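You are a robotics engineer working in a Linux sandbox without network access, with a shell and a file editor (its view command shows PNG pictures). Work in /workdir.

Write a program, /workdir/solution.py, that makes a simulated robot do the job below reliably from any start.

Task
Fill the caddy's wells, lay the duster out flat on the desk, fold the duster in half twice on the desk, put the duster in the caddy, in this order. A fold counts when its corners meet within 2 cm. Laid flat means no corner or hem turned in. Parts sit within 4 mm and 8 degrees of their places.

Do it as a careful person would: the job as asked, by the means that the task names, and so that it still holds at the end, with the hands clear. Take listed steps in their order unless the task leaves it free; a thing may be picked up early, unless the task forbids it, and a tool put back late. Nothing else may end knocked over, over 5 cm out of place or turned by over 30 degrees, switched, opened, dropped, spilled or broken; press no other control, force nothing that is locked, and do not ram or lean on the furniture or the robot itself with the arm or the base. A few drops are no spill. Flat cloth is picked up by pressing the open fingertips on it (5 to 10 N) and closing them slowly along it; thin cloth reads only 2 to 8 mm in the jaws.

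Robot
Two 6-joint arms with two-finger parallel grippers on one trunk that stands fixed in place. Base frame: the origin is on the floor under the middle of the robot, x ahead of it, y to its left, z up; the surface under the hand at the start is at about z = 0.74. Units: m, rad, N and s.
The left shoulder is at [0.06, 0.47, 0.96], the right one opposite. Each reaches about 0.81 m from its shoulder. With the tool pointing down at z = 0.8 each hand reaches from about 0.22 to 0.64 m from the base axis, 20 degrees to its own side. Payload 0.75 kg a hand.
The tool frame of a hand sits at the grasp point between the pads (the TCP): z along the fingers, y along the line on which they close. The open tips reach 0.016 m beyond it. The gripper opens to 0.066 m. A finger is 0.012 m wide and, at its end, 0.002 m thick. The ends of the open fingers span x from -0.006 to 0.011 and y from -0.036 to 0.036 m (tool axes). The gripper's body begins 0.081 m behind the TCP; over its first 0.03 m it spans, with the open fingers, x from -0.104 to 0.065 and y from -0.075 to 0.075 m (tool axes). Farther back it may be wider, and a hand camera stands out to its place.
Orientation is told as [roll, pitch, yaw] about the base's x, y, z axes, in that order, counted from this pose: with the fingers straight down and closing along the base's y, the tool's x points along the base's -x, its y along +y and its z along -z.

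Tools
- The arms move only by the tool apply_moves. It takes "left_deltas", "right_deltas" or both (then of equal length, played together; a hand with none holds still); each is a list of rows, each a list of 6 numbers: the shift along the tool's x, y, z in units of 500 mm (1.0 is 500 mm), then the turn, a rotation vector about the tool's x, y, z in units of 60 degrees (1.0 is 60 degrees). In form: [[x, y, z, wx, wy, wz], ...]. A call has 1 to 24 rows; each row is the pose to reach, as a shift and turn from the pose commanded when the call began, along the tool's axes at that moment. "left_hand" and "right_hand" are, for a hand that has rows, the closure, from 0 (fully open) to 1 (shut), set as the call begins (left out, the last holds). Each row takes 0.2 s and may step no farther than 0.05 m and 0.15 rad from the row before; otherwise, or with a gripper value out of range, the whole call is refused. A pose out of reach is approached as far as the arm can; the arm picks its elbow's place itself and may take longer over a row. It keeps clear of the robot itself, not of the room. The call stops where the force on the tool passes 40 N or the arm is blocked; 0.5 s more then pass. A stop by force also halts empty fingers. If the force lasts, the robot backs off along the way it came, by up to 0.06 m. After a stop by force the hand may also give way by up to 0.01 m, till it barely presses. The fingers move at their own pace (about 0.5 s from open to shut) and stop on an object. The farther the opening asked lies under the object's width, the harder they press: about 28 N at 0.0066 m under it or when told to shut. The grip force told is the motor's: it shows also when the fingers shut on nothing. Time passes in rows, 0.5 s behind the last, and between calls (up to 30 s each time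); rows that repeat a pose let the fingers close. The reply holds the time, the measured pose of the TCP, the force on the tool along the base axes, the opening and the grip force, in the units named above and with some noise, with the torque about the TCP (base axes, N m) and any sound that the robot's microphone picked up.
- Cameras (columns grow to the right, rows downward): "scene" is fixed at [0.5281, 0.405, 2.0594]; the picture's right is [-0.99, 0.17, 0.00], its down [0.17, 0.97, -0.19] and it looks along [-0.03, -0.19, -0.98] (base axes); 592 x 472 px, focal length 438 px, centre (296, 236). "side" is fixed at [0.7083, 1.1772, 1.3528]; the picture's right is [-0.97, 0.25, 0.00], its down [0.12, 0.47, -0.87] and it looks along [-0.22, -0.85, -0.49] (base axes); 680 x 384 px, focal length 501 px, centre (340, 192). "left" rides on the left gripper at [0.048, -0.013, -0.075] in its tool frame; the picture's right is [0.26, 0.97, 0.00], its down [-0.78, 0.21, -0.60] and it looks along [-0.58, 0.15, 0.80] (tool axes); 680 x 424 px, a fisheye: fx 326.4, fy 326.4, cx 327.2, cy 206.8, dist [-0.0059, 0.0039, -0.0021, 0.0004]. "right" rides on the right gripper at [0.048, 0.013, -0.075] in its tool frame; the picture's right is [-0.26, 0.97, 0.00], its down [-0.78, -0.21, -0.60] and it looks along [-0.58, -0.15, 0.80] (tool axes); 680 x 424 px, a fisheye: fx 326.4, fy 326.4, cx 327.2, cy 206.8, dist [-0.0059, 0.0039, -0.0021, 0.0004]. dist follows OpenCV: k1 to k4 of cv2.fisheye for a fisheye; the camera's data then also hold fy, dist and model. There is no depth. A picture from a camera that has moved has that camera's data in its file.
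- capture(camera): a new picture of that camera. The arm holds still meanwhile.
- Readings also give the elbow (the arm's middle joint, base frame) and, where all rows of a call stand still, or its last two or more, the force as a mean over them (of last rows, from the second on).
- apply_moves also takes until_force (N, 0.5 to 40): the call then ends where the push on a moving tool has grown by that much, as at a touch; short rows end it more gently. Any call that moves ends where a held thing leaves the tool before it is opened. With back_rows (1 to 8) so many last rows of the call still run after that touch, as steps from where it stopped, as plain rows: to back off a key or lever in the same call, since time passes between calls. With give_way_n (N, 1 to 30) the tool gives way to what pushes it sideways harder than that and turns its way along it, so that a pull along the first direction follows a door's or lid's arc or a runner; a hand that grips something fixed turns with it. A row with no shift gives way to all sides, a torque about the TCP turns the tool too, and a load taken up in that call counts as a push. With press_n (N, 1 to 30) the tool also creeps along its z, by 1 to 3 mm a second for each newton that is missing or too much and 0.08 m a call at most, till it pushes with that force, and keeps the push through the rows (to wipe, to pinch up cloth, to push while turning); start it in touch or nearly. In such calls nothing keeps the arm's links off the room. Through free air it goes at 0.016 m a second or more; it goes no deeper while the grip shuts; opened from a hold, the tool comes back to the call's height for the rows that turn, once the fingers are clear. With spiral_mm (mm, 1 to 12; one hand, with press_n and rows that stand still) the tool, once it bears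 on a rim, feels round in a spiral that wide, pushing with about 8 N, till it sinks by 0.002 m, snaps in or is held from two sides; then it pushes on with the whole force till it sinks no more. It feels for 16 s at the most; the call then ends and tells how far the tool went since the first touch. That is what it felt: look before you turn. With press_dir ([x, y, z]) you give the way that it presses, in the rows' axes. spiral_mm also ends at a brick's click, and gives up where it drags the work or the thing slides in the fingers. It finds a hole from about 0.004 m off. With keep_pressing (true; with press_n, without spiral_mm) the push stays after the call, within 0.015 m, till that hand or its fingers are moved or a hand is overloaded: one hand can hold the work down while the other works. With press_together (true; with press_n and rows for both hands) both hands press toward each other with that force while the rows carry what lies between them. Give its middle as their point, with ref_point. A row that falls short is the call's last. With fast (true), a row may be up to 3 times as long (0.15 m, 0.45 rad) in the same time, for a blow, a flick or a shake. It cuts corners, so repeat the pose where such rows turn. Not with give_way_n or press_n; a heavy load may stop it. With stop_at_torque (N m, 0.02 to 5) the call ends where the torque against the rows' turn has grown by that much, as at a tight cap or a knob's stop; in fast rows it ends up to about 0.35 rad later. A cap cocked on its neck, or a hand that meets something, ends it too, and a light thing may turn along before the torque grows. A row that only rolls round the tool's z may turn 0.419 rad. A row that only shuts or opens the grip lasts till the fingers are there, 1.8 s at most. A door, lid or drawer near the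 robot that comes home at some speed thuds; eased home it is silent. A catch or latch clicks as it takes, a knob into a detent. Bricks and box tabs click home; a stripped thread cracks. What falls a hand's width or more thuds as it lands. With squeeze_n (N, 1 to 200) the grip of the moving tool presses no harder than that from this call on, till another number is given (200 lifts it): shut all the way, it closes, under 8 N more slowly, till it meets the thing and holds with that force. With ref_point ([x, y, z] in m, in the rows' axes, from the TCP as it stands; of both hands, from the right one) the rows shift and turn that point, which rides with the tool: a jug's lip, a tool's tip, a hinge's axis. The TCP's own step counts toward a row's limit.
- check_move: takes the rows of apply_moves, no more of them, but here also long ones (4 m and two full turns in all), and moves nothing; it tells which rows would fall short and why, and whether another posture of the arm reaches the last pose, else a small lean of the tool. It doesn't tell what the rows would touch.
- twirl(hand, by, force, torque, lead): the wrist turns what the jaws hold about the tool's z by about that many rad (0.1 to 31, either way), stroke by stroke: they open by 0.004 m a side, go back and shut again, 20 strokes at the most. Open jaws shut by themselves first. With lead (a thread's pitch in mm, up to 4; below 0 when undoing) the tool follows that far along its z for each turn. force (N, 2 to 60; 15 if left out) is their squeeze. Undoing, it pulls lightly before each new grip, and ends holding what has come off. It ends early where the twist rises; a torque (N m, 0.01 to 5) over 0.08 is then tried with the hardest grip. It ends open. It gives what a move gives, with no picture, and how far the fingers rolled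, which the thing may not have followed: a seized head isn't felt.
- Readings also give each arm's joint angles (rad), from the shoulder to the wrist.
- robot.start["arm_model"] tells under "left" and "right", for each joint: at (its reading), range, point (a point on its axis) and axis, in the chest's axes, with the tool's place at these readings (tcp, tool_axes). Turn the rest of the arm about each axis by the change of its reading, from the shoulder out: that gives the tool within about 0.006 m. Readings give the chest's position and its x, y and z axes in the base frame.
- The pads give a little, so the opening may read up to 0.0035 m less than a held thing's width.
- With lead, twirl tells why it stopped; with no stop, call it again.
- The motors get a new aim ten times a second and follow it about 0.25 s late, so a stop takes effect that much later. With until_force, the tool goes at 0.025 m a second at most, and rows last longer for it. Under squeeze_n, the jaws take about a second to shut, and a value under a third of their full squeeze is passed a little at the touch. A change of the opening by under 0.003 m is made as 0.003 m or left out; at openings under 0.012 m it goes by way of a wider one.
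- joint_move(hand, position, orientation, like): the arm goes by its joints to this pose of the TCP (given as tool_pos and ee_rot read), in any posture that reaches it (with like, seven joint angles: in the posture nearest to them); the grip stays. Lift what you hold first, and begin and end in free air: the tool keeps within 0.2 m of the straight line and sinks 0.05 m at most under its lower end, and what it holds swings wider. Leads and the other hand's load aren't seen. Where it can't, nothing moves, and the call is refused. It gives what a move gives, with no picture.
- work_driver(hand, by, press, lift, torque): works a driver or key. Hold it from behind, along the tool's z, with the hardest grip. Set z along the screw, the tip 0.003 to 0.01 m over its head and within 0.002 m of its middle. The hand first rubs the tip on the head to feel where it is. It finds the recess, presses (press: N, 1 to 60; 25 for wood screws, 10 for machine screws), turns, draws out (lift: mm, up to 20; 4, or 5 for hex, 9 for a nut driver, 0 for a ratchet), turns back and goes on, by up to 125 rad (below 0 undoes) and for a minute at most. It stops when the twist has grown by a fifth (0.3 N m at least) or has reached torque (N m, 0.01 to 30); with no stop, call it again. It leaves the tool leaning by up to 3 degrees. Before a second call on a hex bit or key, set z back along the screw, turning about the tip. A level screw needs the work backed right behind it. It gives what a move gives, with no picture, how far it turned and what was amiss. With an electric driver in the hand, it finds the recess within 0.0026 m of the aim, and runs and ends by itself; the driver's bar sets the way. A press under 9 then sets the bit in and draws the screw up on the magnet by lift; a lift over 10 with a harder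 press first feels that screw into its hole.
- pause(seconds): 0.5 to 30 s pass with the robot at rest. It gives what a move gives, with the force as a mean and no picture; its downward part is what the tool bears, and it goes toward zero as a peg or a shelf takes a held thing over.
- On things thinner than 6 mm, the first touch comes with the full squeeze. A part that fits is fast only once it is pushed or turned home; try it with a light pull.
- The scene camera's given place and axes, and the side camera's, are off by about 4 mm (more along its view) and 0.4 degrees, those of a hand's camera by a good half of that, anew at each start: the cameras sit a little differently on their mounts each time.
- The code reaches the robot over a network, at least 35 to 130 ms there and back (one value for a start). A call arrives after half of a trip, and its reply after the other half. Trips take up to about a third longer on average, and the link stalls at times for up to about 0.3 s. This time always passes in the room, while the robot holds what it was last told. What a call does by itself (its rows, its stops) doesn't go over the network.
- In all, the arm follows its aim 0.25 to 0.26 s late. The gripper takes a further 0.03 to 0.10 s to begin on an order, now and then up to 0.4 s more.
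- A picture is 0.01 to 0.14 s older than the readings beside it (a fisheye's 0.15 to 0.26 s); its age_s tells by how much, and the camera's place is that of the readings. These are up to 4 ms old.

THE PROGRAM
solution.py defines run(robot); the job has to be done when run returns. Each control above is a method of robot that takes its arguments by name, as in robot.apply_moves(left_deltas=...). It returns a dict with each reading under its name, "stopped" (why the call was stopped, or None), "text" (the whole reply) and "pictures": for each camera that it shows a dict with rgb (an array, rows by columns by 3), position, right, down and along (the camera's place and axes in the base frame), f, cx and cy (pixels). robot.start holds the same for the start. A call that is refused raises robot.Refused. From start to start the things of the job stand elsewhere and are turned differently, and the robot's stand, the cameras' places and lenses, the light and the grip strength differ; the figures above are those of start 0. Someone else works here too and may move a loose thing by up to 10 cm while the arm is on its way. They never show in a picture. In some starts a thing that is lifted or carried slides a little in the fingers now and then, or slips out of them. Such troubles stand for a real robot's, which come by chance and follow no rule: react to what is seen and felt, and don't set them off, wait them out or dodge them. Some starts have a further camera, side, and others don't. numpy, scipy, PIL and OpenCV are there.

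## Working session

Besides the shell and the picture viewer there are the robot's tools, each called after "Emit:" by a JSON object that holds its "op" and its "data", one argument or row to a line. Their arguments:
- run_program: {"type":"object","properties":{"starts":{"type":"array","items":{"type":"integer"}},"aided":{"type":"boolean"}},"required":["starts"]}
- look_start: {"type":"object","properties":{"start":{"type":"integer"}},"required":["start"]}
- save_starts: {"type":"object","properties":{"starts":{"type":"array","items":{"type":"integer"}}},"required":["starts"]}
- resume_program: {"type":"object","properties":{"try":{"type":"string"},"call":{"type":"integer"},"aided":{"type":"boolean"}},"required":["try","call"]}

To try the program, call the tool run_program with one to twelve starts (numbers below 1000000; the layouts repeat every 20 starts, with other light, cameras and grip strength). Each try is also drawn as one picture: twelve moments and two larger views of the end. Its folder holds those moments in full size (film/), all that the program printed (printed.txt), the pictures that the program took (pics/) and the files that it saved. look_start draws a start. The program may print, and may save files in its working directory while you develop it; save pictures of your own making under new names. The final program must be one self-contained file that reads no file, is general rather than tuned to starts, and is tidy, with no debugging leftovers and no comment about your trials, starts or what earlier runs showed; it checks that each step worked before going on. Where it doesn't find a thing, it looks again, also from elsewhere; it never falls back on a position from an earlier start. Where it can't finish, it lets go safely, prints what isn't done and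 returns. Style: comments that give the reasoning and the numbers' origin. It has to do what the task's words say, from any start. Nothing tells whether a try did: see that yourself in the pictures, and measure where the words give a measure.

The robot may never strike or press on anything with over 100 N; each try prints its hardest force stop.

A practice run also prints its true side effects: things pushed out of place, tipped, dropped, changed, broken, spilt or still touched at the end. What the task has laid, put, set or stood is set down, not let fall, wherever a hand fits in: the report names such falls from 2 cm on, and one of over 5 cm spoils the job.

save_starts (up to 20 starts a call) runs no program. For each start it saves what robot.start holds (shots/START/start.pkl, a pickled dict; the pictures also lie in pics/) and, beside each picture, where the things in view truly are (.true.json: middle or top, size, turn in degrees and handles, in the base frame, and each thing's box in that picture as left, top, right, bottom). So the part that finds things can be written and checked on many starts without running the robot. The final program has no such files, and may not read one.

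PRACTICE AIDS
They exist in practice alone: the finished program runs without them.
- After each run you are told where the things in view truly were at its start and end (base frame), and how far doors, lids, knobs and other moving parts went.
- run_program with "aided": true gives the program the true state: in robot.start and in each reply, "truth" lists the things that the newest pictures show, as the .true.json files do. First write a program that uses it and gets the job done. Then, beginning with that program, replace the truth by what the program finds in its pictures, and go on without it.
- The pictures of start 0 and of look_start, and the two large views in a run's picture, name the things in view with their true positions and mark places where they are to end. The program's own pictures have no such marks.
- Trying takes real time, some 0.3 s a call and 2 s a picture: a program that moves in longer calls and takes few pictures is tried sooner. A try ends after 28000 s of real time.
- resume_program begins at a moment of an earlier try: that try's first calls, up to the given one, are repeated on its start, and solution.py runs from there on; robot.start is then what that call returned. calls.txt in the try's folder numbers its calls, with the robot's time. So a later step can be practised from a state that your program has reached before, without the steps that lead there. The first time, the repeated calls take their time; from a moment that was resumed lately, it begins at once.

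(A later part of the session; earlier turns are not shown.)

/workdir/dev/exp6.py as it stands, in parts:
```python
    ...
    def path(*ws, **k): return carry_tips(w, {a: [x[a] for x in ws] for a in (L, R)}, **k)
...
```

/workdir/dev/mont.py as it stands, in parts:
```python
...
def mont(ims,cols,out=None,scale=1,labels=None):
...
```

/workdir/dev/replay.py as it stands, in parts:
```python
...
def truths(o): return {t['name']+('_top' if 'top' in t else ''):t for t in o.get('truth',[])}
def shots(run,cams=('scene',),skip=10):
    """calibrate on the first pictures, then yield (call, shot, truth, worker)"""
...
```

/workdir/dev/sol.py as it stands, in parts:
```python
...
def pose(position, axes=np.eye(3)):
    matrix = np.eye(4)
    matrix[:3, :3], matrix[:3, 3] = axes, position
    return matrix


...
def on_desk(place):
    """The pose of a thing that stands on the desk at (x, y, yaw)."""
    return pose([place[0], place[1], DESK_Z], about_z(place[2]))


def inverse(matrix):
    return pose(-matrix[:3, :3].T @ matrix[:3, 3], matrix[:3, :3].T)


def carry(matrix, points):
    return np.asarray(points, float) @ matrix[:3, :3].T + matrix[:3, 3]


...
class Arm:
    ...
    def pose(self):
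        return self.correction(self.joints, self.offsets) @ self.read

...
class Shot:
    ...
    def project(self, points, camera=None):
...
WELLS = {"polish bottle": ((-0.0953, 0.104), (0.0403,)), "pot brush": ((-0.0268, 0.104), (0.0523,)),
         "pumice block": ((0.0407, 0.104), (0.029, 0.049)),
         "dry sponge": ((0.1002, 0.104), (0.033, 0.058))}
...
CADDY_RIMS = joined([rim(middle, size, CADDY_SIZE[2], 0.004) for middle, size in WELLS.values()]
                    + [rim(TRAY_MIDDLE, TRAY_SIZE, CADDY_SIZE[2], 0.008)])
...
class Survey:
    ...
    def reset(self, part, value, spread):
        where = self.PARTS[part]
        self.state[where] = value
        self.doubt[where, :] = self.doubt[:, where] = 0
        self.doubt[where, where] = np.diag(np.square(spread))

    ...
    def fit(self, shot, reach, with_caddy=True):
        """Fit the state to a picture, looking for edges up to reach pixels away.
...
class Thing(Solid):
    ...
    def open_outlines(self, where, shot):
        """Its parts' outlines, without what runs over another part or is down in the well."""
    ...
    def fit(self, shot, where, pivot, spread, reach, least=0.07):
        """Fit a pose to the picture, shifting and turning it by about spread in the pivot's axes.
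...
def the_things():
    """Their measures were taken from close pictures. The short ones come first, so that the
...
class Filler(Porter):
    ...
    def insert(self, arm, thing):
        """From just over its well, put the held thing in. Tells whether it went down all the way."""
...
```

```bash
cd /workdir && cat src/40_survey.py src/45_outline.py
```

```text
# ---------------------------------------------------------------------------------------------
# The survey: where the desk and the caddy are, and how the joints and the cameras are off.
# The caddy's measures were taken from close pictures; its y axis points to the row of wells.
# ---------------------------------------------------------------------------------------------
DESK_SIZE = np.array([0.70, 1.20])
CADDY_SIZE = np.array([0.25, 0.276, 0.04])
TRAY_MIDDLE, TRAY_SIZE = np.array([0.0, -0.034]), np.array([0.243, 0.202])
CADDY_FLOOR, RIM_Z = 0.005, DESK_Z + CADDY_SIZE[2]
WELLS = {"polish bottle": ((-0.0953, 0.104), (0.0403,)), "pot brush": ((-0.0268, 0.104), (0.0523,)),
         "pumice block": ((0.0407, 0.104), (0.029, 0.049)),
         "dry sponge": ((0.1002, 0.104), (0.033, 0.058))}
STAND_FRONT, STAND_TOP = 0.19, 0.92         # the slab that the arms are bolted to
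CADDY_RIMS = joined([rim(middle, size, CADDY_SIZE[2], 0.004) for middle, size in WELLS.values()]
                    + [rim(TRAY_MIDDLE, TRAY_SIZE, CADDY_SIZE[2], 0.008)])
DESK_CORNERS = np.c_[rectangle((0, 0), DESK_SIZE), np.zeros(4)]
DESK_RIM = joined(straight_edge(DESK_CORNERS[a], DESK_CORNERS[b], normal, 0.02, 0.03)
                  for a, b, normal in ((0, 3, (1, 0, 0)), (3, 2, (0, -1, 0))))


class Survey:
    """A Kalman filter over edges seen in all cameras.

    The readings are off by a few degrees, but nearly all of that is a fixed offset in each joint.
    What is left (play in the gears: about 0.8 mm and 0.25 degrees) is fitted anew for each picture.
    """
    PARTS = {"left": slice(0, 12), "right": slice(12, 24), "scene": slice(24, 30),
             "caddy": slice(30, 33), "desk": slice(33, 36), "play": slice(36, 42)}

    def __init__(self, body):
        self.body = body
        hand = [0.04, 0.04, 0.04, 0.06, 0.06, 0.06, 0.0025, 0.0025, 0.004] + [0.004] * 3
        spread = np.r_[hand, hand, 0.004, 0.004, 0.008, [0.007] * 3,
                       0.02, 0.02, 0.1, 0.02, 0.02, 0.01, np.ones(6)]
        self.state, self.doubt = np.zeros(42), np.diag(spread ** 2)
        self.mounts = {arm: inverse(arm.read) @ Shot(body.robot.start["pictures"][arm.name]).given
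                       for arm in body.arms}
        for arm in body.arms:
            # The task says that the fingertips lie only some millimetres from where they are read.
            joints = arm.solve(pose([0.42, 0.2 * arm.side, 0.85], tool_axes(0)))
            slope = np.zeros((3, 42))
            for k, step in enumerate(np.eye(6) * 1e-4):
                moved = arm.forward(joints + step) - arm.forward(joints)
                slope[:, self.PARTS[arm.name].start + k] = moved[:3, 3] / 1e-4
            self.doubt = np.linalg.inv(np.linalg.inv(self.doubt) + slope.T @ slope / 0.005 ** 2)

    @property
    def caddy(self):
        return self.state[self.PARTS["caddy"]].copy()

    @property
    def desk(self):
        return self.state[self.PARTS["desk"]].copy()

    def reset(self, part, value, spread):
        where = self.PARTS[part]
        self.state[where] = value
        self.doubt[where, :] = self.doubt[:, where] = 0
        self.doubt[where, where] = np.diag(np.square(spread))

    def loosen(self, by):
        """The caddy may have been shifted by about so much."""
        where = self.PARTS["caddy"]
        self.doubt[where, where] += np.diag(np.square([by, by, 5 * by]))

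    def camera(self, shot, state):
        if shot.arm is None:
            return shot.given @ nudge(state[self.PARTS["scene"]])
        mine = state[self.PARTS[shot.arm.name]]
        return (shot.arm.correction(shot.joints, mine[:6]) @ shot.given @ nudge(mine[6:])
                @ nudge(state[self.PARTS["play"]]))

    def hand(self, shot):
        """The tool's true pose when a hand's picture was taken."""
        return shot.pose @ inverse(self.mount(shot.arm))

    def mount(self, arm):
        """The true pose of a hand's camera in the tool's frame."""
        return self.mounts[arm] @ nudge(self.state[self.PARTS[arm.name]][6:])

    def shoot(self, arm=None):
        name = arm.name if arm else "scene"
        shot = Shot(self.body.robot.capture(camera=name)["pictures"][name], arm)
        self.reset("play", 0, [0.0008] * 3 + [0.004] * 3)
        shot.pose = self.camera(shot, self.state)
        return shot

    def sightings(self, shot, state, reach, with_caddy):
        """Edge points found in a picture: (part, points in its frame, pixels, normals), and the
        share of the caddy's outline in view that was found."""
        camera, found, share = self.camera(shot, state), [], 0.0
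        caddy, desk = on_desk(state[self.PARTS["caddy"]]), on_desk(state[self.PARTS["desk"]])
        searches = [("desk", desk, DESK_RIM, shot.white, 0.1, reach)]
        if with_caddy:
            outline = box_edges(CADDY_SIZE, carry(inverse(caddy), camera[:3, 3]), 0.007)
            # A ratio of colours finds the outline from afar; a difference isn't biased by blur.
            image, least = (shot.teal, 0.035) if reach > 3 else (shot.teal_depth, 0.02)
            searches.append(("caddy", caddy, outline, image, least, reach))
            if reach <= 6:                  # these edges lie close to others
                searches.append(("caddy", caddy, CADDY_RIMS, shot.light, 0.03, min(reach, 3)))
        for part, frame, edge, image, least, span in searches:
            world = carried(frame, edge)
            good, pixels, across = shot.crossings(image, world, span, least, camera)
            if part == "desk":              # the stand can hide the desk's edge and pass for it
                rise = (STAND_TOP - DESK_Z) / max(camera[2, 3] - DESK_Z, STAND_TOP - DESK_Z)
                good &= world[0][:, 0] + rise * (camera[0, 3] - world[0][:, 0]) > STAND_FRONT + 0.02
                good &= sample(shot.white, pixels + 3 * across) > 0.6
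            elif image is not shot.light:
                good &= sample(shot.teal, pixels + 3 * across) > 0.12
                share = good.sum() / max(shot.shows(world[0], camera).sum(), 12)
            else:
                good &= sample(shot.teal, pixels - 2 * across) > 0.12
                good &= sample(shot.teal, pixels + 2 * across) > 0.12
            found.append((part, edge[0][good], pixels[good], across[good]))
        return found, share

    def misfit(self, shot, state, found):
        camera = self.camera(shot, state)
        return np.concatenate([
            ((shot.project(carry(on_desk(state[self.PARTS[part]]), points), camera) - pixels)
             * across).sum(1) for part, points, pixels, across in found])

    def fit(self, shot, reach, with_caddy=True):
        """Fit the state to a picture, looking for edges up to reach pixels away.

        Tells whether it fitted; if not, the state is left as it was.
        """
        names = [shot.arm.name, "play"] if shot.arm else ["scene"]
        free = np.r_[tuple(self.PARTS[name] for name in names + ["caddy", "desk"])]
        known, state = np.linalg.inv(self.doubt), self.state.copy()
        spans = [span for span in (45, 30, 20, 12, 6, 4, 3, 2) if span <= reach]
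        for span in spans[:1] + spans:
            found, share = self.sightings(shot, state, span, with_caddy)
            misfit = self.misfit(shot, state, found)
            if len(misfit) < 12:
                return False
            slope = np.zeros((len(misfit), len(state)))
            for k in free:
                moved = state.copy()
                moved[k] += 1e-5
                slope[:, k] = (self.misfit(shot, moved, found) - misfit) / 1e-5
            step = np.zeros(len(state))
            for _ in range(4):
                # Strays count little. Neighbours share their errors, so each counts as 1.5 px off.
                weight = 1 / (1 + ((misfit + slope @ step) / (span / 4)) ** 2) / 1.5 ** 2
                total = known + slope.T @ (slope * weight[:, None])
                step = -np.linalg.solve(total, slope.T @ (weight * misfit) + known @ (state - self.state))
            state += step
        change = state - self.state
        shot.share, shot.surprise = share, change @ known @ change
        if (with_caddy and share < 0.55) or shot.surprise > 60:
            return False
        self.state, self.doubt = state, np.linalg.inv(total)
        shot.pose = self.camera(shot, state)
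        for arm in self.body.arms:
            arm.offsets = state[self.PARTS[arm.name]][:6].copy()
        return True

    def find_desk(self, shot):
        """The desk's edge nearest to the robot and its two ends, as steps in brightness."""
        plan = Plan((0.08, -0.9), (0.9, 1.1), 0.004)
        white = np.minimum(plan.view(shot, shot.white, DESK_Z, np.nan), 0.8)
        x, y = plan.xy[:, 0, 0], plan.xy[0, :, 1]
        rise = np.nan_to_num(white[2:] - white[:-2])[:, np.abs(y - 0.1) < 0.4].mean(1)
        front = x[1 + rise[x[1:-1] < 0.45].argmax()]
        rise = np.nan_to_num(white[:, 2:] - white[:, :-2])[np.abs(x - front - 0.3) < 0.27].mean(0)
        length = int(round(DESK_SIZE[1] / plan.cell))
        right = y[1 + (rise[:-length] - rise[length:]).argmax()]
        self.reset("desk", [front + DESK_SIZE[0] / 2, right + DESK_SIZE[1] / 2, 0], [0.03, 0.03, 0.01])

    def find_caddy(self, shot):
        """The large teal patch; of its four sides, the wells' one has the dark spots."""
        plan = Plan((0.1, -0.85), (1.05, 0.8), 0.003)
        teal = plan.view(shot, shot.teal, DESK_Z + CADDY_SIZE[2] / 2) > 0.14
        teal = cv2.morphologyEx(teal.astype(np.uint8), cv2.MORPH_OPEN, disc(2))
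        patches = blobs(teal, 0.5 * CADDY_SIZE[0] * CADDY_SIZE[1] / plan.cell ** 2)
        if not patches:
            return False
        corners = cv2.boxPoints(cv2.minAreaRect(plan.xy[patches[0]].astype(np.float32)))
        spots = np.array([[*middle, CADDY_SIZE[2]] for middle, _ in WELLS.values()])
        light = cv2.GaussianBlur(shot.light, (0, 0), 1.5)
        places = [np.r_[corners.mean(0), heading(corners[1] - corners[0]) + k * np.pi / 2]
                  for k in range(4)]
        best = min(places, key=lambda place: sample(
            light, shot.project(carry(on_desk(place), spots))).sum())
        self.reset("caddy", best, [0.02, 0.02, 0.1])
        return self.fit(shot, 12)


# ---------------------------------------------------------------------------------------------
# The duster's outline
# ---------------------------------------------------------------------------------------------
DUSTER_SIDE = 0.313                         # measured on the cloth lying flat
LAYER = 0.0045                              # how much each layer adds to a pile of it


def left_of(direction):
    return np.array([-direction[1], direction[0]])


def cloth_map(shot, plan, z):
    """Seen from above: 1 on cloth, -1 beside it, 0 where the picture doesn't tell.

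    Nothing else is as yellow as 0.45; a pixel that is half cloth and half desk has about 0.24.
    """
    core = cv2.dilate((shot.yellow > 0.45).astype(np.uint8), disc(3))
    cloth = np.clip((shot.yellow * core - 0.24) / 0.1, -1, 1)
    return plan.view(shot, np.where(shot.hidden, 0, cloth).astype(np.float32), z)


class Tip:
    """A place where the outline juts out, as it does at a corner of the cloth."""

    def __init__(self, outline, index):
        self.index, self.xy = index, outline.points[index]
        near, far = (outline.points[(index + np.array([k, -k])) % len(outline.points)] - self.xy
                     for k in (12, 26))     # the outline has a point every 2 mm
        self.inward = unit(unit(near).sum(0))
        self.angle, wide = (np.arccos(unit(arms[0]) @ unit(arms[1])) for arms in (near, far))
        around = outline.inside & (norm(outline.plan.xy - self.xy) < 0.05)
        shade = outline.light[around]
        # A free corner is square, near its tip and farther in, and no pleat shades it.
        self.flaw = (abs(self.angle - np.pi / 2) + abs(wide - np.pi / 2)
                     + (3 * shade.std() / shade.mean() if len(shade) > 20 else 1))


class Outline:
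    """The duster as the scene camera shows it."""

    def __init__(self, shot, z=DESK_Z + LAYER):
        self.shot, self.z = shot, z
        self.plan = Plan((0.1, -0.75), (1.0, 0.95), 0.002)
        patches = blobs(cloth_map(shot, self.plan, z) > 0, 0.005 / self.plan.cell ** 2)
        self.found = bool(patches)
        if not patches:
            return
        mask = patches[0].astype(np.uint8)
        border = max(cv2.findContours(mask, cv2.RETR_EXTERNAL, cv2.CHAIN_APPROX_NONE)[0], key=len)
        self.inside = cv2.erode(mask, disc(3)) > 0
        self.light = self.plan.view(shot, shot.light, z)
        self.middle, self.area = self.plan.xy[mask > 0].mean(0), mask.sum() * self.plan.cell ** 2
        points = self.plan.place(border[:, 0])
        points = sum(np.roll(points, k, 0) for k in (-1, 0, 1)) / 3
        if cv2.contourArea(points.astype(np.float32), True) < 0:
            points = points[::-1]           # anticlockwise: the cloth lies to the left
        points = np.vstack([points, points[:1]])
        way = np.r_[0, np.cumsum(norm(np.diff(points, axis=0)))]
        self.points = np.c_[tuple(np.interp(np.arange(0, way[-1], 0.002), way, c) for c in points.T)]
        back, ahead = (unit(np.roll(self.points, k, 0) - self.points) for k in (10, -10))
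        bend = np.pi - np.arctan2(ahead[:, 0] * back[:, 1] - ahead[:, 1] * back[:, 0],
                                  (ahead * back).sum(1)) % (2 * np.pi)
        most = np.max([np.roll(bend, k) for k in range(-10, 11)], axis=0)
        self.tips = [Tip(self, k) for k in np.flatnonzero((bend == most) & (bend > 0.8))]

    def bulge(self, a, b):
        """How far the outline from one tip on to another swerves outward and inward."""
        count = (b.index - a.index) % len(self.points)
        across = (np.roll(self.points, -a.index, 0)[:count + 1] - a.xy) @ left_of(unit(b.xy - a.xy))
        return -across.min(), across.max()

    def quadrangle(self):
        """The corners (anticlockwise) of four lines fitted to the outline, and for each how far
        the cloth falls short of it."""
        corners = cv2.boxPoints(cv2.minAreaRect(self.points.astype(np.float32)))
        corners = corners[np.argsort([heading(corner - self.middle) for corner in corners])]
        for _ in range(2):
            lines = []
            for a, b in zip(corners, np.roll(corners, -1, 0)):
                along = (self.points - a) @ (b - a) / norm(b - a) ** 2
                across = (self.points - a) @ left_of(unit(b - a))
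                side = self.points[(np.abs(along - 0.5) < 0.4) & (np.abs(across) < 0.035)]
                if len(side) < 15:
                    return None, None
                fit = cv2.fitLine(side.astype(np.float32), cv2.DIST_HUBER, 0.002, 0.01, 0.01).ravel()
                lines.append(np.r_[left_of(fit), left_of(fit) @ fit[2:]])
            corners = np.array([np.linalg.lstsq(pair[:, :2], pair[:, 2], rcond=None)[0]
                                for pair in np.stack([np.roll(lines, 1, 0), lines], 1)])
        return corners, norm(self.points[:, None] - corners).min(0)

    def shift_seen(self, shot, place, radius, reach=0.02):
        """How far from here a hand's picture shows the piece of outline around a place, or None
        if it shows nothing like it."""
        cells, spare = int(radius / 0.001), int(reach / 0.001)
        plan = Plan(place - (cells + spare) * 0.001, place + (cells + spare + 0.5) * 0.001, 0.001)
        inner = np.s_[spare:-spare, spare:-spare]
        pattern = cloth_map(self.shot, plan, self.z)[inner] * disc(cells)
        seen = cloth_map(shot, plan, self.z)
        told = cv2.matchTemplate(np.abs(seen), np.abs(pattern), cv2.TM_CCORR)
        match = cv2.matchTemplate(seen, pattern, cv2.TM_CCORR) / np.maximum(told, 0.25 * pattern.size)
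        shifts = plan.xy[cells:-cells, cells:-cells] - place
        # Along a straight hem all shifts fit alike; the least is taken.
        best = np.unravel_index((match - 60 * norm(shifts) ** 2).argmax(), match.shape)
        return shifts[best] if match[best] > 0.72 else None
```

```bash
cd /workdir && cat src/47_things.py dev/exp9.py dev/logger.py dev/replay.py dev/t_fit.py
```

```text
# ---------------------------------------------------------------------------------------------
# The four things that go into the wells
# ---------------------------------------------------------------------------------------------
def turned(*profile):
    """Points on a body of revolution with this profile of (radius, height)."""
    return np.array([[*(radius * toward(angle)), z] for radius, z in profile
                     for angle in np.linspace(0, 2 * np.pi, 48, endpoint=False)])


def block(size):
    return lattice(np.multiply(size, (-0.5, -0.5, 0)), np.multiply(size, (0.5, 0.5, 1)), 1.0)


def silhouette(points, eye, count=60):
    """The outline of a convex body seen from eye, as an edge with normals pointing inward."""
    middle = points.mean(0)
    axes = np.linalg.svd((middle - eye)[None])[2]
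    seen = (points - eye) @ axes.T
    flat = (seen[:, 1:] / np.abs(seen[:, :1])).astype(np.float32)
    hull = cv2.convexHull(flat, returnPoints=False)[:, 0]
    hull = np.r_[hull, hull[0]]
    way = np.r_[0, np.cumsum(norm(np.diff(flat[hull], axis=0)))]
    marks = (np.arange(count) + 0.5) / count * way[-1]
    on = np.c_[tuple(np.interp(marks, way, column) for column in points[hull].T)]
    return on, unit(np.diff(points[hull], axis=0))[np.searchsorted(way, marks) - 1], unit(middle - on)


def likeness(shot, colour):
    """An image that is about 1 on this colour and about 0 on the desk, the caddy and the others.

    Measured as (teal, yellow): blue (0.17, -0.22), tan (-0.11, 0.2), the sponge's pink
    (-0.21, -0.07) and green (0.24, 0.15), the caddy (0.24, 0), the duster (-0.08, 0.45).
    """
    teal, yellow = shot.teal, shot.yellow
    if colour == "blue":
        image = np.minimum(-yellow, 2 * teal) / 0.2
    elif colour == "tan":
        image = np.minimum(yellow / 0.2, 1.5 - teal / 0.1)
    elif colour == "sponge":
        image = np.maximum(np.minimum(-teal, 0.1 - yellow) / 0.2, np.minimum(teal, yellow) / 0.12)
        image = cv2.morphologyEx(image, cv2.MORPH_CLOSE, disc(3))   # the seam between the colours
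    elif colour == "grey":                  # without hue, and 15 to 50 % darker than the desk
        image = np.clip((1.05 - shot.light) / 0.4, 0, 1.5) * np.clip(1.2 - np.hypot(teal, yellow) / 0.15, 0, 1)
    else:
        image = shot.white * 1.5            # white: told from the desk only by its shadow
    return np.clip(image, 0, 1.5).astype(np.float32)


class Thing(Solid):
    """Parts are (colour, points of a convex body), the one that is easiest to find first."""

    def __init__(self, name, size, hold, parts=None, colour=None):
        super().__init__(None, size, parts is not None)
        self.name, self.hold = name, hold   # hold: how high above its foot it is gripped
        self.parts = parts or [(colour, block(size))]
        self.points = np.vstack([points for _, points in self.parts])
        self.squash = np.ones(3)
        self.in_well = self.at_rest = False
        self.held = self.held_width = None  # its pose in the tool's frame, and the opening on it

    def outlines(self, where, eye):
        return [silhouette(carry(where, points * self.squash), eye) for _, points in self.parts]

    def open_outlines(self, where, shot):
        """Its parts' outlines, without what runs over another part or is down in the well."""
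        edges = self.outlines(where, shot.pose[:3, 3])
        rings = [shot.project(points).astype(np.float32) for points, _, _ in edges]
        for k, (colour, _) in enumerate(self.parts):
            shows = edges[k][0][:, 2] > (RIM_Z + 0.002 if self.in_well else 0)
            if len(edges) == 2 and colour != "blue":
                shows &= [cv2.pointPolygonTest(rings[1 - k], pixel.tolist(), True) < -1
                          for pixel in rings[k]]
            edges[k] = tuple(part[shows] for part in edges[k])
        return edges

    def filling(self, where):
        return carry(where, lattice(self.size * (-0.5, -0.5, 0), self.size * (0.5, 0.5, 1), 0.015)
                     if not self.is_round else self.points[::4])

    def rests(self):
        """The ways in which it can stand or lie on a level top, standing first."""
        tips = [np.eye(3), about_y(np.pi / 2)] + [turn([np.pi / 2, 0, 0])] * (not self.is_round)
        for k, tip in enumerate(tips):
            yaws = np.arange(0, 2 * np.pi if self.is_round else np.pi, np.pi / 16)
            for yaw in yaws[:1] if self.is_round and k == 0 else yaws:
                axes = about_z(yaw) @ tip
                yield pose(-UP * (self.points @ axes[2]).min(), axes), k == 0

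    def spots(self, shot, desk):
        """Where the scene camera sees patches of its colour on the desk, the likeliest first."""
        colour, points = self.parts[0]
        z = DESK_Z + points[:, 2].mean()
        plan = Plan(desk[:2] - DESK_SIZE / 2 - 0.03, desk[:2] + DESK_SIZE / 2 + 0.03, 0.003)
        if colour == "grey":
            # Shadows are grey, too, but they lie beside something dark or coloured. In the caddy
            # it shows as a gap in the teal.
            plain = (np.hypot(shot.teal, shot.yellow) < 0.04).astype(np.uint8)
            dark = cv2.morphologyEx(shot.white, cv2.MORPH_BLACKHAT, disc(11)) / 0.2
            image = np.maximum(np.minimum(dark, 1) * cv2.erode(plain, disc(3)), cv2.morphologyEx(
                cv2.morphologyEx(plain, cv2.MORPH_OPEN, disc(3)), cv2.MORPH_TOPHAT, disc(14))
                * (cv2.blur(shot.teal, (31, 31)) > 0.13))
        else:
            image = likeness(shot, colour)
        counts = (shot.hidden == 0) & (cv2.dilate(shot.yellow, disc(6)) < 0.38)
        if colour in ("grey", "tan"):       # as are the steel table and the floor
            rows, columns = np.indices(image.shape)
            behind = shot.on_plane(np.dstack([columns, rows]), DESK_Z)[..., :2]
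            counts &= (np.abs(behind - desk[:2]) < DESK_SIZE / 2 - 0.008).all(-1)
        image = cv2.GaussianBlur(plan.view(shot, (image * counts).astype(np.float32), z), (0, 0), 3)
        found = []
        while image.max() > 0.15 and len(found) < 4:
            near = norm(plan.xy - plan.xy[np.unravel_index(image.argmax(), image.shape)]) < 0.04
            found.append(np.r_[plan.xy[near & (image > 0.6 * image.max())].mean(0), z])
            image[near] = 0
        return found

    def search(self, shot, point, floor, reach=0.03):
        """Try all rests on a top at height floor, at all shifts about the sight line to a point."""
        tries = []
        images = [np.minimum(likeness(shot, colour), 1) for colour, _ in self.parts]
        shifts = lattice((-reach, -reach, 0), (reach, reach, 0), 0.003)
        for rest, stands in self.rests():
            key = carry(rest, self.parts[0][1].mean(0))
            where = shifted(rest, np.r_[point[:2] - key[:2], floor])
            score = np.zeros(len(shifts))
            for image, (points, _, inward) in zip(images, self.open_outlines(where, shot)):
                if not len(points):
                    continue
                places = points[::2] + shifts[:, None]
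                inside, outside = (shot.project(places + side * inward[::2]) for side in (0.003, -0.003))
                rise = np.clip(sample(image, inside) - sample(image, outside), -0.2, 0.4)
                score += np.where(sample(shot.hidden, outside, 1, nearest=True), 0.05, rise).sum(1)
            tries.append((score.max(), shifted(where, shifts[score.argmax()]), stands))
        tries.sort(key=lambda entry: -entry[0])
        tries = [entry for entry in tries if entry[2]][:6] + [entry for entry in tries if not entry[2]][:6]
        fits = [(*self.fit_resting(shot, where, 6), stands) for _, where, stands in tries]
        return max(fits, key=lambda fit: fit[1] + 0.05 * fit[2])[:2]

    def fit_resting(self, shot, where, reach):
        middle = pose(carry(where, UP * self.size[2] / 2))
        return self.fit(shot, where, middle, (0.01, 0.01, 0.001, 0.002, 0.002, 0.3), reach)

    def fit(self, shot, where, pivot, spread, reach, least=0.07):
        """Fit a pose to the picture, shifting and turning it by about spread in the pivot's axes.

        Gives the pose and the share of the outline in view that the picture bears out.
        """
        images = [likeness(shot, colour) for colour, _ in self.parts]
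        change, stiff = np.zeros(6), np.diag(1 / np.square(spread))
        spans = [span for span in (30, 20, 12, 6, 4, 3) if span <= reach]
        for span in spans[:1] + spans + spans[-1:]:
            moved = pivot @ nudge(change) @ inverse(pivot) @ where
            found, shares = [], []
            for image, edge in zip(images, self.open_outlines(moved, shot)):
                if not len(edge[0]):
                    continue
                good, pixels, across = shot.crossings(image, edge, span, least)
                found.append((edge[0][good], pixels[good], across[good]))
                shares.append(good.sum() / max(shot.shows(edge[0]).sum(), 20))
            points, pixels, across = joined(found)
            if len(points) < 8:
                return where, 0.0
            local = carry(inverse(pivot @ nudge(change)), points)
            misfits = [((shot.project(carry(pivot @ nudge(change + step), local)) - pixels) * across).sum(1)
                       for step in np.vstack([np.zeros(6), 1e-5 * np.eye(6)])]
            misfit, slope = misfits[0], (np.array(misfits[1:]) - misfits[0]).T / 1e-5
            step = np.zeros(6)
            for _ in range(4):              # weighted as in Survey.fit
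                weight = 1 / (1 + ((misfit + slope @ step) / (span / 3)) ** 2) / 1.5 ** 2
                step = -np.linalg.solve(stiff + slope.T @ (slope * weight[:, None]),
                                        slope.T @ (weight * misfit) + stiff @ change)
            change = change + step
        return pivot @ nudge(change) @ inverse(pivot) @ where, 0.7 * shares[0] + 0.3 * shares[-1]


def the_things():
    """Their measures were taken from close pictures. The short ones come first, so that the
    hand doesn't have to work beside the tall ones."""
    return [Thing("pumice block", (0.026, 0.046, 0.07), 0.058, colour="grey"),
            Thing("pot brush", (0.05, 0.05, 0.073), 0.059,
                  [("tan", turned((0.025, 0), (0.0245, 0.032), (0.014, 0.043))),
                   ("tan", turned((0.012, 0.042), (0.0158, 0.052), (0.0158, 0.066), (0.009, 0.073)))]),
            Thing("dry sponge", (0.03, 0.055, 0.085), 0.066, colour="sponge"),
            Thing("polish bottle", (0.038, 0.038, 0.114), 0.072,
                  [("blue", turned((0.012, 0.097), (0.012, 0.114))),
                   ("white", turned((0.018, 0), (0.019, 0.002), (0.019, 0.084), (0.017, 0.09), (0.011, 0.097)))])]


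def mm(*vs): return ' '.join('(%s)' % ','.join('%d' % round(x * 1000) for x in v) for v in vs)
def cad(): t = LOG.T['caddy']; return np.array([*t['centre'][:2], np.radians(t['yaw'])])
class F(Filler):
    notes = []; n = 0
    def trace(self, thing, where, what, shot):
        if np.ndim(what): self.notes.append('%.1f' % (norm(what[:, :2]).max() * 1000))
        else: self.notes.append('s%.1f/%.0f' % (what, (where[2, 3] - .745) * 1000))
    def move_thing(self, thing, plan, to_well):
        F.n += 1
        if F.n > 9: raise Trouble('too many')
        self.notes.clear(); super().move_thing(thing, plan, to_well); t = LOG.T[thing.name]
        say(thing.name[:5], 'well' if to_well else 'desk', plan[0].name[0], '%d' % np.degrees(np.arccos(-plan[1][2, 2])), *self.notes, '' if thing.in_well else 'NOT ' + mm(carry(inverse(on_desk(cad())), t['centre']) - [*WELLS[thing.name][0], .005 + thing.size[2] / 2]) + ' tilt %d' % t['tilt'])
    def stroke(self, goal):
        a = self.survey.caddy; super().stroke(goal); b = self.survey.caddy
        say('stroke', ((goal - a) * [1000, 1000, 57.3]).round(), 'left', (np.r_[(goal - b)[:2], wrap(goal[2] - b[2])] * [1000, 1000, 57.3]).round())
def run(robot):
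    w = F(robot); w.calibrate(); home = w.survey.caddy
    w.fill_wells()
    now = w.survey.caddy; home[2] = now[2] + wrap(home[2] - now[2]); w.slide_caddy(home)
import pickle, time, traceback
np.set_printoptions(precision=3, suppress=True, linewidth=200)
class Logged:
    def __init__(s, r):
        s.r = r; s.start = dict(r.start)
        if 'left_tool_pos' not in s.start: s.start = dict(r.pause(seconds=0.5))
        if 'left' not in s.start.get('pictures', {}):
            caps = [r.capture(camera=c) for c in ('left', 'right', 'scene')]
            s.start['pictures'] = {k: v for c in caps for k, v in c['pictures'].items()}; s.start['pictures']['side'] = None
            s.start['truth'] = [t for c in caps for t in c.get('truth', [])]
        r = type('R', (), dict(start=s.start, Refused=r.Refused)); s.Refused = r.Refused; s.log = [('start', None, r.start)]; s.T = {}; s.t = 0
        s.see(r.start); s.start_truth = dict(s.T)
    def see(s, o):
        s.t = o.get('t', s.t)
        for t in o.get('truth', []): s.T[t['name'] + ('_top' if 'top' in t else '')] = t
    def __getattr__(s, n):
        def f(**k):
            try: o = getattr(s.r, n)(**k)
            except s.r.Refused as e:
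                s.log.append((n, k, {'refused': str(e)})); print('  [call %d refused: %s]' % (len(s.log) - 1, e)); raise
            s.log.append((n, k, o)); s.see(o)
            if o.get('stopped') and 'held thing' not in o['stopped']: print('  [call %d stopped: %s]' % (len(s.log) - 1, o['stopped'][8:70]))
            return o
        return f
def logged(fn):
    def run(robot):
        global LOG
        LOG = Logged(robot); t0 = time.time()
        try: fn(LOG)
        except Exception: print(''.join(traceback.format_exc().splitlines(True)[-1:]), [(f.name, f.lineno) for f in traceback.extract_tb(__import__('sys').exc_info()[2])][1:])
        finally:
            pickle.dump(LOG.log, open('log.pkl', 'wb')); pass
    return run
def say(*a): print('%3d %5.0fs' % (len(LOG.log) - 1, LOG.t), *a)
import sys,pickle; sys.path.insert(0,'/workdir/dev')
import numpy as np, sol
np.set_printoptions(precision=3, suppress=True, linewidth=200)
class Replay:
    def __init__(s,run):
        s.log=pickle.load(open(f'/workdir/runs/{run}/log.pkl','rb')); s.start=s.log[0][2]; s.i=0; s.Refused=Exception
    def __getattr__(s,n):
        def f(**k):
            s.i+=1
            while s.log[s.i][0]!=n and n=='capture': s.i+=1
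            if s.log[s.i][0]!=n: s.i-=1; return next(o for m,_,o in s.log[s.i::-1] if 'left_tool_pos' in o)
            return s.log[s.i][2]
        return f
def truths(o): return {t['name']+('_top' if 'top' in t else ''):t for t in o.get('truth',[])}
def shots(run,cams=('scene',),skip=10):
    """calibrate on the first pictures, then yield (call, shot, truth, worker)"""
    r=Replay(run); w=sol.Worker(r); s=w.survey; n=0; T={}; seen={}
    for i,(name,k,o) in enumerate(r.log):
        T=dict(T,**truths(o))
        if 'left_tool_pos' in o: w.body.note(o)
        if name!='capture' or k['camera']=='side': continue
        n+=1; arm={'left':w.left,'right':w.right}.get(k['camera'])
        if n>skip and k['camera'] not in cams: continue
        shot=sol.Shot(o['pictures'][k['camera']],arm); s.reset('play',0,[.0008]*3+[.004]*3); shot.pose=s.camera(shot,s.state)
        if n==1: s.find_desk(shot)
        elif n==2: s.find_caddy(shot)
        elif n<=skip: seen[arm]=s.fit(shot,20 if seen.get(arm) else 45,n<10) or seen.get(arm)
        else: yield i,shot,T,w
from replay import *; import cv2,time; from mont import mont
ims=[];lab=[]
def show(shot,t,where,half=110):
    im=np.clip(shot.colour*190,0,255).astype(np.uint8)[...,::-1].copy()
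    for e in t.outlines(where,shot.pose[:3,3]):
        for p in shot.project(e[0]): cv2.circle(im,tuple(p.round().astype(int).tolist()),1,(0,0,255),-1)
    x,y=shot.project(sol.carry(where,sol.UP*t.size[2]/2)).astype(int); im=cv2.copyMakeBorder(im,half,half,half,half,0)
    return im[y:y+2*half,x:x+2*half]
if __name__=='__main__':
  rng=np.random.default_rng(0)
  for run in ('010_start6','010_start11','010_start13'):
    things={t.name:t for t in sol.the_things()}; order=['polish bottle','pot brush','pumice block','dry sponge']
    for k,(i,shot,T,w) in enumerate(shots(run,('right',))):
        if k>=20: break
        t=things[order[k//5]]; c=np.array(T[t.name]['centre']); t0=time.time()
        if k%5==0:
            where,share=t.search(shot,c+np.r_[rng.normal(0,.01,2),0],.74)
        elif k%5<3: where,share=t.fit_resting(shot,where,12)
        else:
            hand=w.survey.hand(shot)
            if k%5==3: held=sol.inverse(hand)@where
            if t.name=='dry sponge': t.squash[0]=w.right.width/.03
            where,share=t.fit(shot,hand@held,hand,(.004,.002,.006,.02,.08,.02),20); held=sol.inverse(hand)@where
        m=sol.carry(where,sol.UP*t.size[2]/2)
        print(run[-2:],t.name[:6],k%5,'%.2f'%share,((m-c)*1000).round(1),'yaw %.1f'%(0 if t.is_round else (np.degrees(sol.heading(where[:2,0]))-T[t.name]['yaw']+90)%180-90),'tilt %.1f'%np.degrees(np.arccos(min(1,where[2,2]))),T[t.name]['tilt'],'hy %.1f'%(1000*sol.carry(sol.inverse(w.survey.hand(shot)),m)[1]) if k%5>2 else '','%.1fs'%(time.time()-t0) if k%5==0 else '')
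        if run=='010_start13': ims.append(show(shot,t,where,130))
  mont(ims,5,'/workdir/dev/a.png',1)
```

```bash
cd /workdir && ls runs | tail -20 && cat runs/012_start5/printed.txt | cut -c1-220 | head -80
```

```text
007_start49
007_start51
007_start57
008_start51
009_start37
010_start11
010_start13
010_start6
011_start0
011_start3
011_start5
011_start8
012_start15
012_start16
012_start18
012_start22
012_start32
012_start37
012_start44
012_start5
 67    67s stroke [ -40. -200.   30.] left [-1. -5.  1.]
 93    93s pumic well r 0 5.1 3.8 0.4 s0.9/0 
117   121s pot b well r 0 4.1 0.2 s0.8/1 
151   156s dry s well r 17 1.0 0.8 3.5 2.9 1.1 s1.0/3 
217   218s polis well r 0 7.0 5.4 1.3 1.1 2.6 1.9 1.2 2.4 3.1 2.3 0.9 0.7 1.0 1.3 0.6 NOT (-85,-38,-5) tilt 0
280   276s polis well r 0 8.1 2.9 1.5 2.8 0.8 2.0 0.5 1.3 2.1 2.9 0.3 1.4 1.0 0.4 NOT (-84,-38,-5) tilt 0
346   337s polis well r 0 1.7 0.7 1.8 0.9 0.1 1.5 1.6 0.1 3.0 1.7 1.6 1.8 1.8 2.3 NOT (-81,-35,-5) tilt 0
407   394s polis well r 0 9.0 1.4 1.2 2.2 0.3 1.2 0.5 1.7 0.5 1.3 1.2 1.4 0.7 NOT (-79,-35,-5) tilt 0
467   449s polis well r 0 3.8 0.4 2.7 1.9 1.5 0.4 2.5 2.1 0.4 2.6 1.4 1.2 0.5 NOT (-77,-36,-5) tilt 0
504   486s polis well r 0 8.8 0.7 2.3 0.4 0.8 0.3 s0.9/1 
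531   511s stroke [ 38. 194. -29.] left [-0.  8.  2.]
```

```bash
cd /workdir && cat dev/showlog.py; python3 - <<'E'
import pickle,numpy as np
log=pickle.load(open('runs/012_start5/log.pkl','rb'))
o=[o for n,k,o in log[170:180] if n=='capture'][0]
print([t for t in o['truth'] if t['name'] in('polish bottle','caddy')])
E
cat runs/012_start15/printed.txt | cut -c1-220
```

```text
import sys,pickle; sys.path.insert(0,'/workdir/dev')
import numpy as np
np.set_printoptions(precision=1,suppress=True,linewidth=200)
log=pickle.load(open(f'/workdir/runs/{sys.argv[1]}/log.pkl','rb'))
for i in range(int(sys.argv[2]),min(int(sys.argv[3]),len(log))):
    n,k,o=log[i]
    if n=='capture': print(i,'capture',k['camera']); continue
    if 'refused' in o: print(i,n,o); continue
    for a in ('left','right'):
        if (a+'_deltas' in k or k.get('hand')==a) and (len(sys.argv)<5 or sys.argv[4]==a):
            d=k.get(a+'_deltas')
            print(i,n[:5],a[0],d and len(d),d and np.array(d[-1][:3])*500,'hand',k.get(a+'_hand') and round(k.get(a+'_hand'),2),np.array(o[a+'_tool_pos'])*1000,np.array(o[a+'_force']).round(),'w',o[a+'_width'],(o['stopped'] or '')[8:70], [l for l in o['text'].split('\n') if 'short' in l or 'clear' in l][:1] or '')
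[{'name': 'caddy', 'centre': [0.513, -0.349, 0.76], 'size': [0.25, 0.276, 0.04], 'yaw': -1.0, 'tilt': 0, 'foot_top_z': [0.74, 0.78]}, {'name': 'polish bottle', 'centre': [0.424, -0.244, 0.844], 'size': [0.038, 0.038, 0.114], 'yaw': -108.0, 'tilt': 0, 'foot_top_z': [0.786, 0.901]}, {'name': 'caddy', 'top': [0.512, -0.383, 0.745], 'size': [0.238, 0.196], 'yaw': -1.0}]
 64    62s stroke [-20. -40.  20.] left [-8.  3.  2.]
 90    89s pumic well r 0 3.6 1.2 0.9 s1.0/4 
113   114s pot b well r 0 0.4 0.4 s1.0/1 
162   165s polis well r 0 5.6 0.7 1.9 0.3 2.1 1.7 1.4 1.2 1.5 0.7 NOT (-67,276,-5) tilt 0
217   220s polis well r 0 4.7 0.6 2.0 0.8 0.4 0.4 1.3 2.2 2.0 2.5 0.4 NOT (-76,283,-5) tilt 0
293   288s polis well r 34 5.9 21.9 3.5 0.2 6.6 5.4 2.1 8.0 6.4 4.3 5.7 0.5 4.0 10.6 6.6 6.3 5.1 1.7 s0.5/0 NOT (2,-1,0) tilt 0
314   314s dry s desk r 34 NOT (-99,221,-5) tilt 0
341   342s dry s well r 8 3.5 0.7 s1.0/3 
363   363s stroke [ 11.  42. -18.] left [ 1. -1.  0.]
```

```bash
cd /workdir && cat > dev/t_ins.py <<'E'
import sys,pickle,numpy as np
sys.path.insert(0,'/workdir/dev'); import sol
from replay import truths
run,a,b,name=sys.argv[1],int(sys.argv[2]),int(sys.argv[3]),sys.argv[4]
log=pickle.load(open(f'/workdir/runs/{run}/log.pkl','rb')); T={}
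h={t.name:t.size[2] for t in sol.the_things()}[name]
for i,(n,k,o) in enumerate(log):
    T.update(truths(o))
    if not a<=i<=b: continue
    if n=='capture':
        c=T['caddy']; t=T[name]; rel=np.array(t['centre'])-sol.carry(sol.on_desk([*c['centre'][:2],np.radians(c['yaw'])]),[*sol.WELLS[name][0],.005+h/2])
        print(i,'   cap',k['camera'],(rel*1000).round(1),'tilt',t['tilt'],'cad',np.round(c['centre'][:2],4),c['yaw'])
    elif 'right_tool_pos' in o: print(i,n[:5],len(k.get('right_deltas',[])),np.round(o['right_tool_pos'],4),np.degrees(o['right_ee_rot']).round(1),o['right_force'],o['right_width'])
E
python3 dev/t_ins.py 012_start5 166 212 'polish bottle'
```

```text
166 apply 2 [ 0.425 -0.248  0.855] [-2.5  2.5 32. ] [-10.2, -7.1, 0.0] 0.0368
167 apply 2 [ 0.428 -0.245  0.857] [-2.4  1.8 32. ] [-2.8, -0.7, -7.3] 0.0368
168    cap right [ 8.5  1.4 43. ] tilt 1 cad [ 0.513 -0.349] -1.0
169 apply 2 [ 0.425 -0.244  0.858] [-2.4  2.4 32. ] [6.5, 4.0, -4.6] 0.0368
170 apply 2 [ 0.424 -0.246  0.856] [-2.4  2.5 31.8] [10.6, 7.2, -2.7] 0.0368
171    cap right [ 4.5 -0.6 42. ] tilt 0 cad [ 0.513 -0.349] -1.0
172 apply 2 [ 0.424 -0.248  0.852] [-2.4  2.8 32.2] [-1.9, -0.7, 1.2] 0.0368
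173 apply 2 [ 0.425 -0.248  0.856] [-2.4  2.3 31.9] [-0.1, 0.2, -7.0] 0.0368
174    cap right [ 5.5 -1.6 41. ] tilt 0 cad [ 0.513 -0.349] -1.0
175 apply 6 [ 0.427 -0.246  0.849] [-2.4  1.6 31.8] [1.2, -0.5, 20.6] 0.0368
176 apply 3 [ 0.426 -0.246  0.858] [-2.5  2.3 31.7] [-0.9, -1.6, -8.9] 0.0368
177    cap right [ 6.5  0.4 44. ] tilt 0 cad [ 0.513 -0.349] -1.0
178 apply 2 [ 0.423 -0.247  0.854] [-2.4  2.3 31.8] [10.3, 8.0, -3.9] 0.0368
179 apply 2 [ 0.426 -0.246  0.856] [-2.3  1.9 31.7] [-2.4, -1.2, -8.3] 0.0368
180    cap right [ 6.5 -0.6 41. ] tilt 0 cad [ 0.513 -0.349] -1.0
181 apply 2 [ 0.425 -0.247  0.856] [-2.3  2.1 31.5] [2.3, 1.3, 2.6] 0.0368
182 apply 2 [ 0.424 -0.248  0.854] [-2.3  2.4 31.7] [3.0, 1.8, 2.8] 0.0368
183    cap right [ 4.5 -1.6 39. ] tilt 0 cad [ 0.513 -0.349] -1.0
184 apply 2 [ 0.425 -0.247  0.855] [-2.4  2.2 31.8] [-11.6, -7.2, -1.4] 0.0368
185 apply 2 [ 0.423 -0.246  0.853] [-2.3  2.3 31.5] [10.3, 6.6, -5.5] 0.0368
186    cap right [ 3.5 -0.6 39. ] tilt 0 cad [ 0.513 -0.349] -1.0
187 apply 2 [ 0.426 -0.246  0.857] [-2.6  1.9 31.7] [-2.7, -0.7, -6.7] 0.0368
188 apply 2 [ 0.427 -0.248  0.854] [-2.4  2.2 31.3] [1.6, 1.2, 3.1] 0.0368
189    cap right [ 7.5 -1.6 39. ] tilt 0 cad [ 0.513 -0.349] -1.0
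190 apply 2 [ 0.425 -0.247  0.853] [-2.5  2.4 31.3] [9.1, 6.1, -4.4] 0.0368
191 apply 2 [ 0.423 -0.247  0.853] [-2.3  2.5 31.2] [12.5, 9.0, -3.0] 0.0368
192    cap right [ 3.5 -0.6 38. ] tilt 0 cad [ 0.513 -0.349] -1.0
193 apply 2 [ 0.426 -0.247  0.856] [-2.2  1.9 31.1] [1.0, 0.8, -6.5] 0.0368
194 apply 2 [ 0.425 -0.249  0.855] [-2.3  2.2 31.1] [3.2, 1.9, 3.5] 0.0368
195 apply 6 [ 0.428 -0.245  0.849] [-2.3  1.2 31.2] [0.9, 1.0, 22.4] 0.0368
196 apply 3 [ 0.424 -0.247  0.855] [-2.3  1.9 31.4] [-1.4, -0.4, -8.9] 0.0368
197    cap right [ 4.5 -1.6 41. ] tilt 1 cad [ 0.513 -0.349] -1.0
198 apply 2 [ 0.425 -0.247  0.854] [-2.4  1.3 31.4] [13.4, 8.0, -3.4] 0.0368
199 apply 2 [ 0.425 -0.247  0.854] [-2.3  1.3 31.3] [8.8, 5.7, -4.0] 0.0368
200    cap right [ 5.5 -0.6 40. ] tilt 0 cad [ 0.513 -0.349] -1.0
201 apply 6 [ 0.426 -0.245  0.849] [-2.3  0.3 31.4] [-1.2, 0.5, 21.2] 0.0368
202 apply 3 [ 0.425 -0.248  0.856] [-2.4  1.3 31.2] [-1.4, -0.2, -8.6] 0.0368
203    cap right [ 6.5 -1.6 42. ] tilt 1 cad [ 0.513 -0.349] -1.0
204 apply 2 [ 0.426 -0.248  0.855] [-2.4  0.6 31.3] [12.4, 6.8, -3.6] 0.0368
205 apply 2 [ 0.424 -0.247  0.853] [-2.5  1.  31.4] [-0.2, 0.1, 2.6] 0.0368
206    cap right [ 4.5 -0.6 39. ] tilt 0 cad [ 0.513 -0.349] -1.0
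207 apply 2 [ 0.423 -0.247  0.853] [-2.3  1.4 31.4] [0.0, 1.8, -8.0] 0.0368
208 apply 2 [ 0.425 -0.247  0.856] [-2.5  0.6 31.5] [9.4, 6.5, -4.4] 0.0368
209    cap right [ 5.5 -0.6 42. ] tilt 0 cad [ 0.513 -0.349] -1.0
210 apply 6 [ 0.427 -0.246  0.849] [-2.3 -0.5 31.6] [2.6, 1.5, 21.8] 0.0368
211 apply 3 [ 0.424 -0.246  0.857] [-2.2  0.3 31.7] [-1.2, -1.5, -8.8] 0.0368
212 apply 9 [ 0.333 -0.283  0.823] [-2.1  1.  40. ] [3.5, 0.2, 3.8] 0.0368
```

```bash
cd /workdir/dev && cat > t_ins2.py <<'E'
from replay import *; import cv2; from mont import mont
run,name=sys.argv[1],sys.argv[2]; calls=list(map(int,sys.argv[3:]))
t={t.name:t for t in sol.the_things()}[name]; ims=[]
for i,shot,T,w in shots(run,('right',)):
    if i not in calls: continue
    c=T['caddy']; w.survey.reset('caddy',[*c['centre'][:2],np.radians(c['yaw'])],[.01,.01,.05]); print(w.survey.fit(shot,20))
    cw=sol.on_desk(w.survey.caddy); ct=sol.on_desk([*c['centre'][:2],np.radians(c['yaw'])])
    where=cw@sol.inverse(ct)@sol.pose(np.array(T[name]['centre'])-sol.UP*t.size[2]/2)
    hand=w.survey.hand(shot)
    got,share=t.fit(shot,where,hand,(0.004, 0.002, 0.004, 0.015, 0.05, 0.02),20,.18)
    print(i,share,(got[:3,3]-where[:3,3])*1000,got[:3,2])
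    k=4
    im=cv2.resize(np.clip(shot.colour*190,0,255).astype(np.uint8)[...,::-1],None,fx=k,fy=k,interpolation=cv2.INTER_CUBIC)
    for ww,col in((where,(0,255,0)),(got,(0,0,255))):
        for e in t.open_outlines(ww,shot):
            for p in shot.project(e[0]): cv2.circle(im,tuple(((p+.5)*k).round().astype(int).tolist()),2,col,-1)
    for p in shot.project(sol.carry(cw,sol.CADDY_RIMS[0])): cv2.circle(im,tuple(((p+.5)*k).round().astype(int).tolist()),1,(255,0,255),-1)
    x,y=(shot.project(sol.carry(where,sol.UP*.05))*k).astype(int); half=520; im=cv2.copyMakeBorder(im,half,half,half,half,0)
    ims.append(im[y:y+2*half,x+100:x+2*half-100])
mont(ims,len(ims),'/workdir/dev/a.png',.9)
E
python3 t_ins2.py 012_start5 'polish bottle' 174 209
```

```text
True
174 0.7990301724137931 [-4.396  1.391 -0.181] [0.005 0.002 1.   ]
True
209 0.8727272727272727 [-4.712  0.674 -0.484] [0.004 0.005 1.   ]
```

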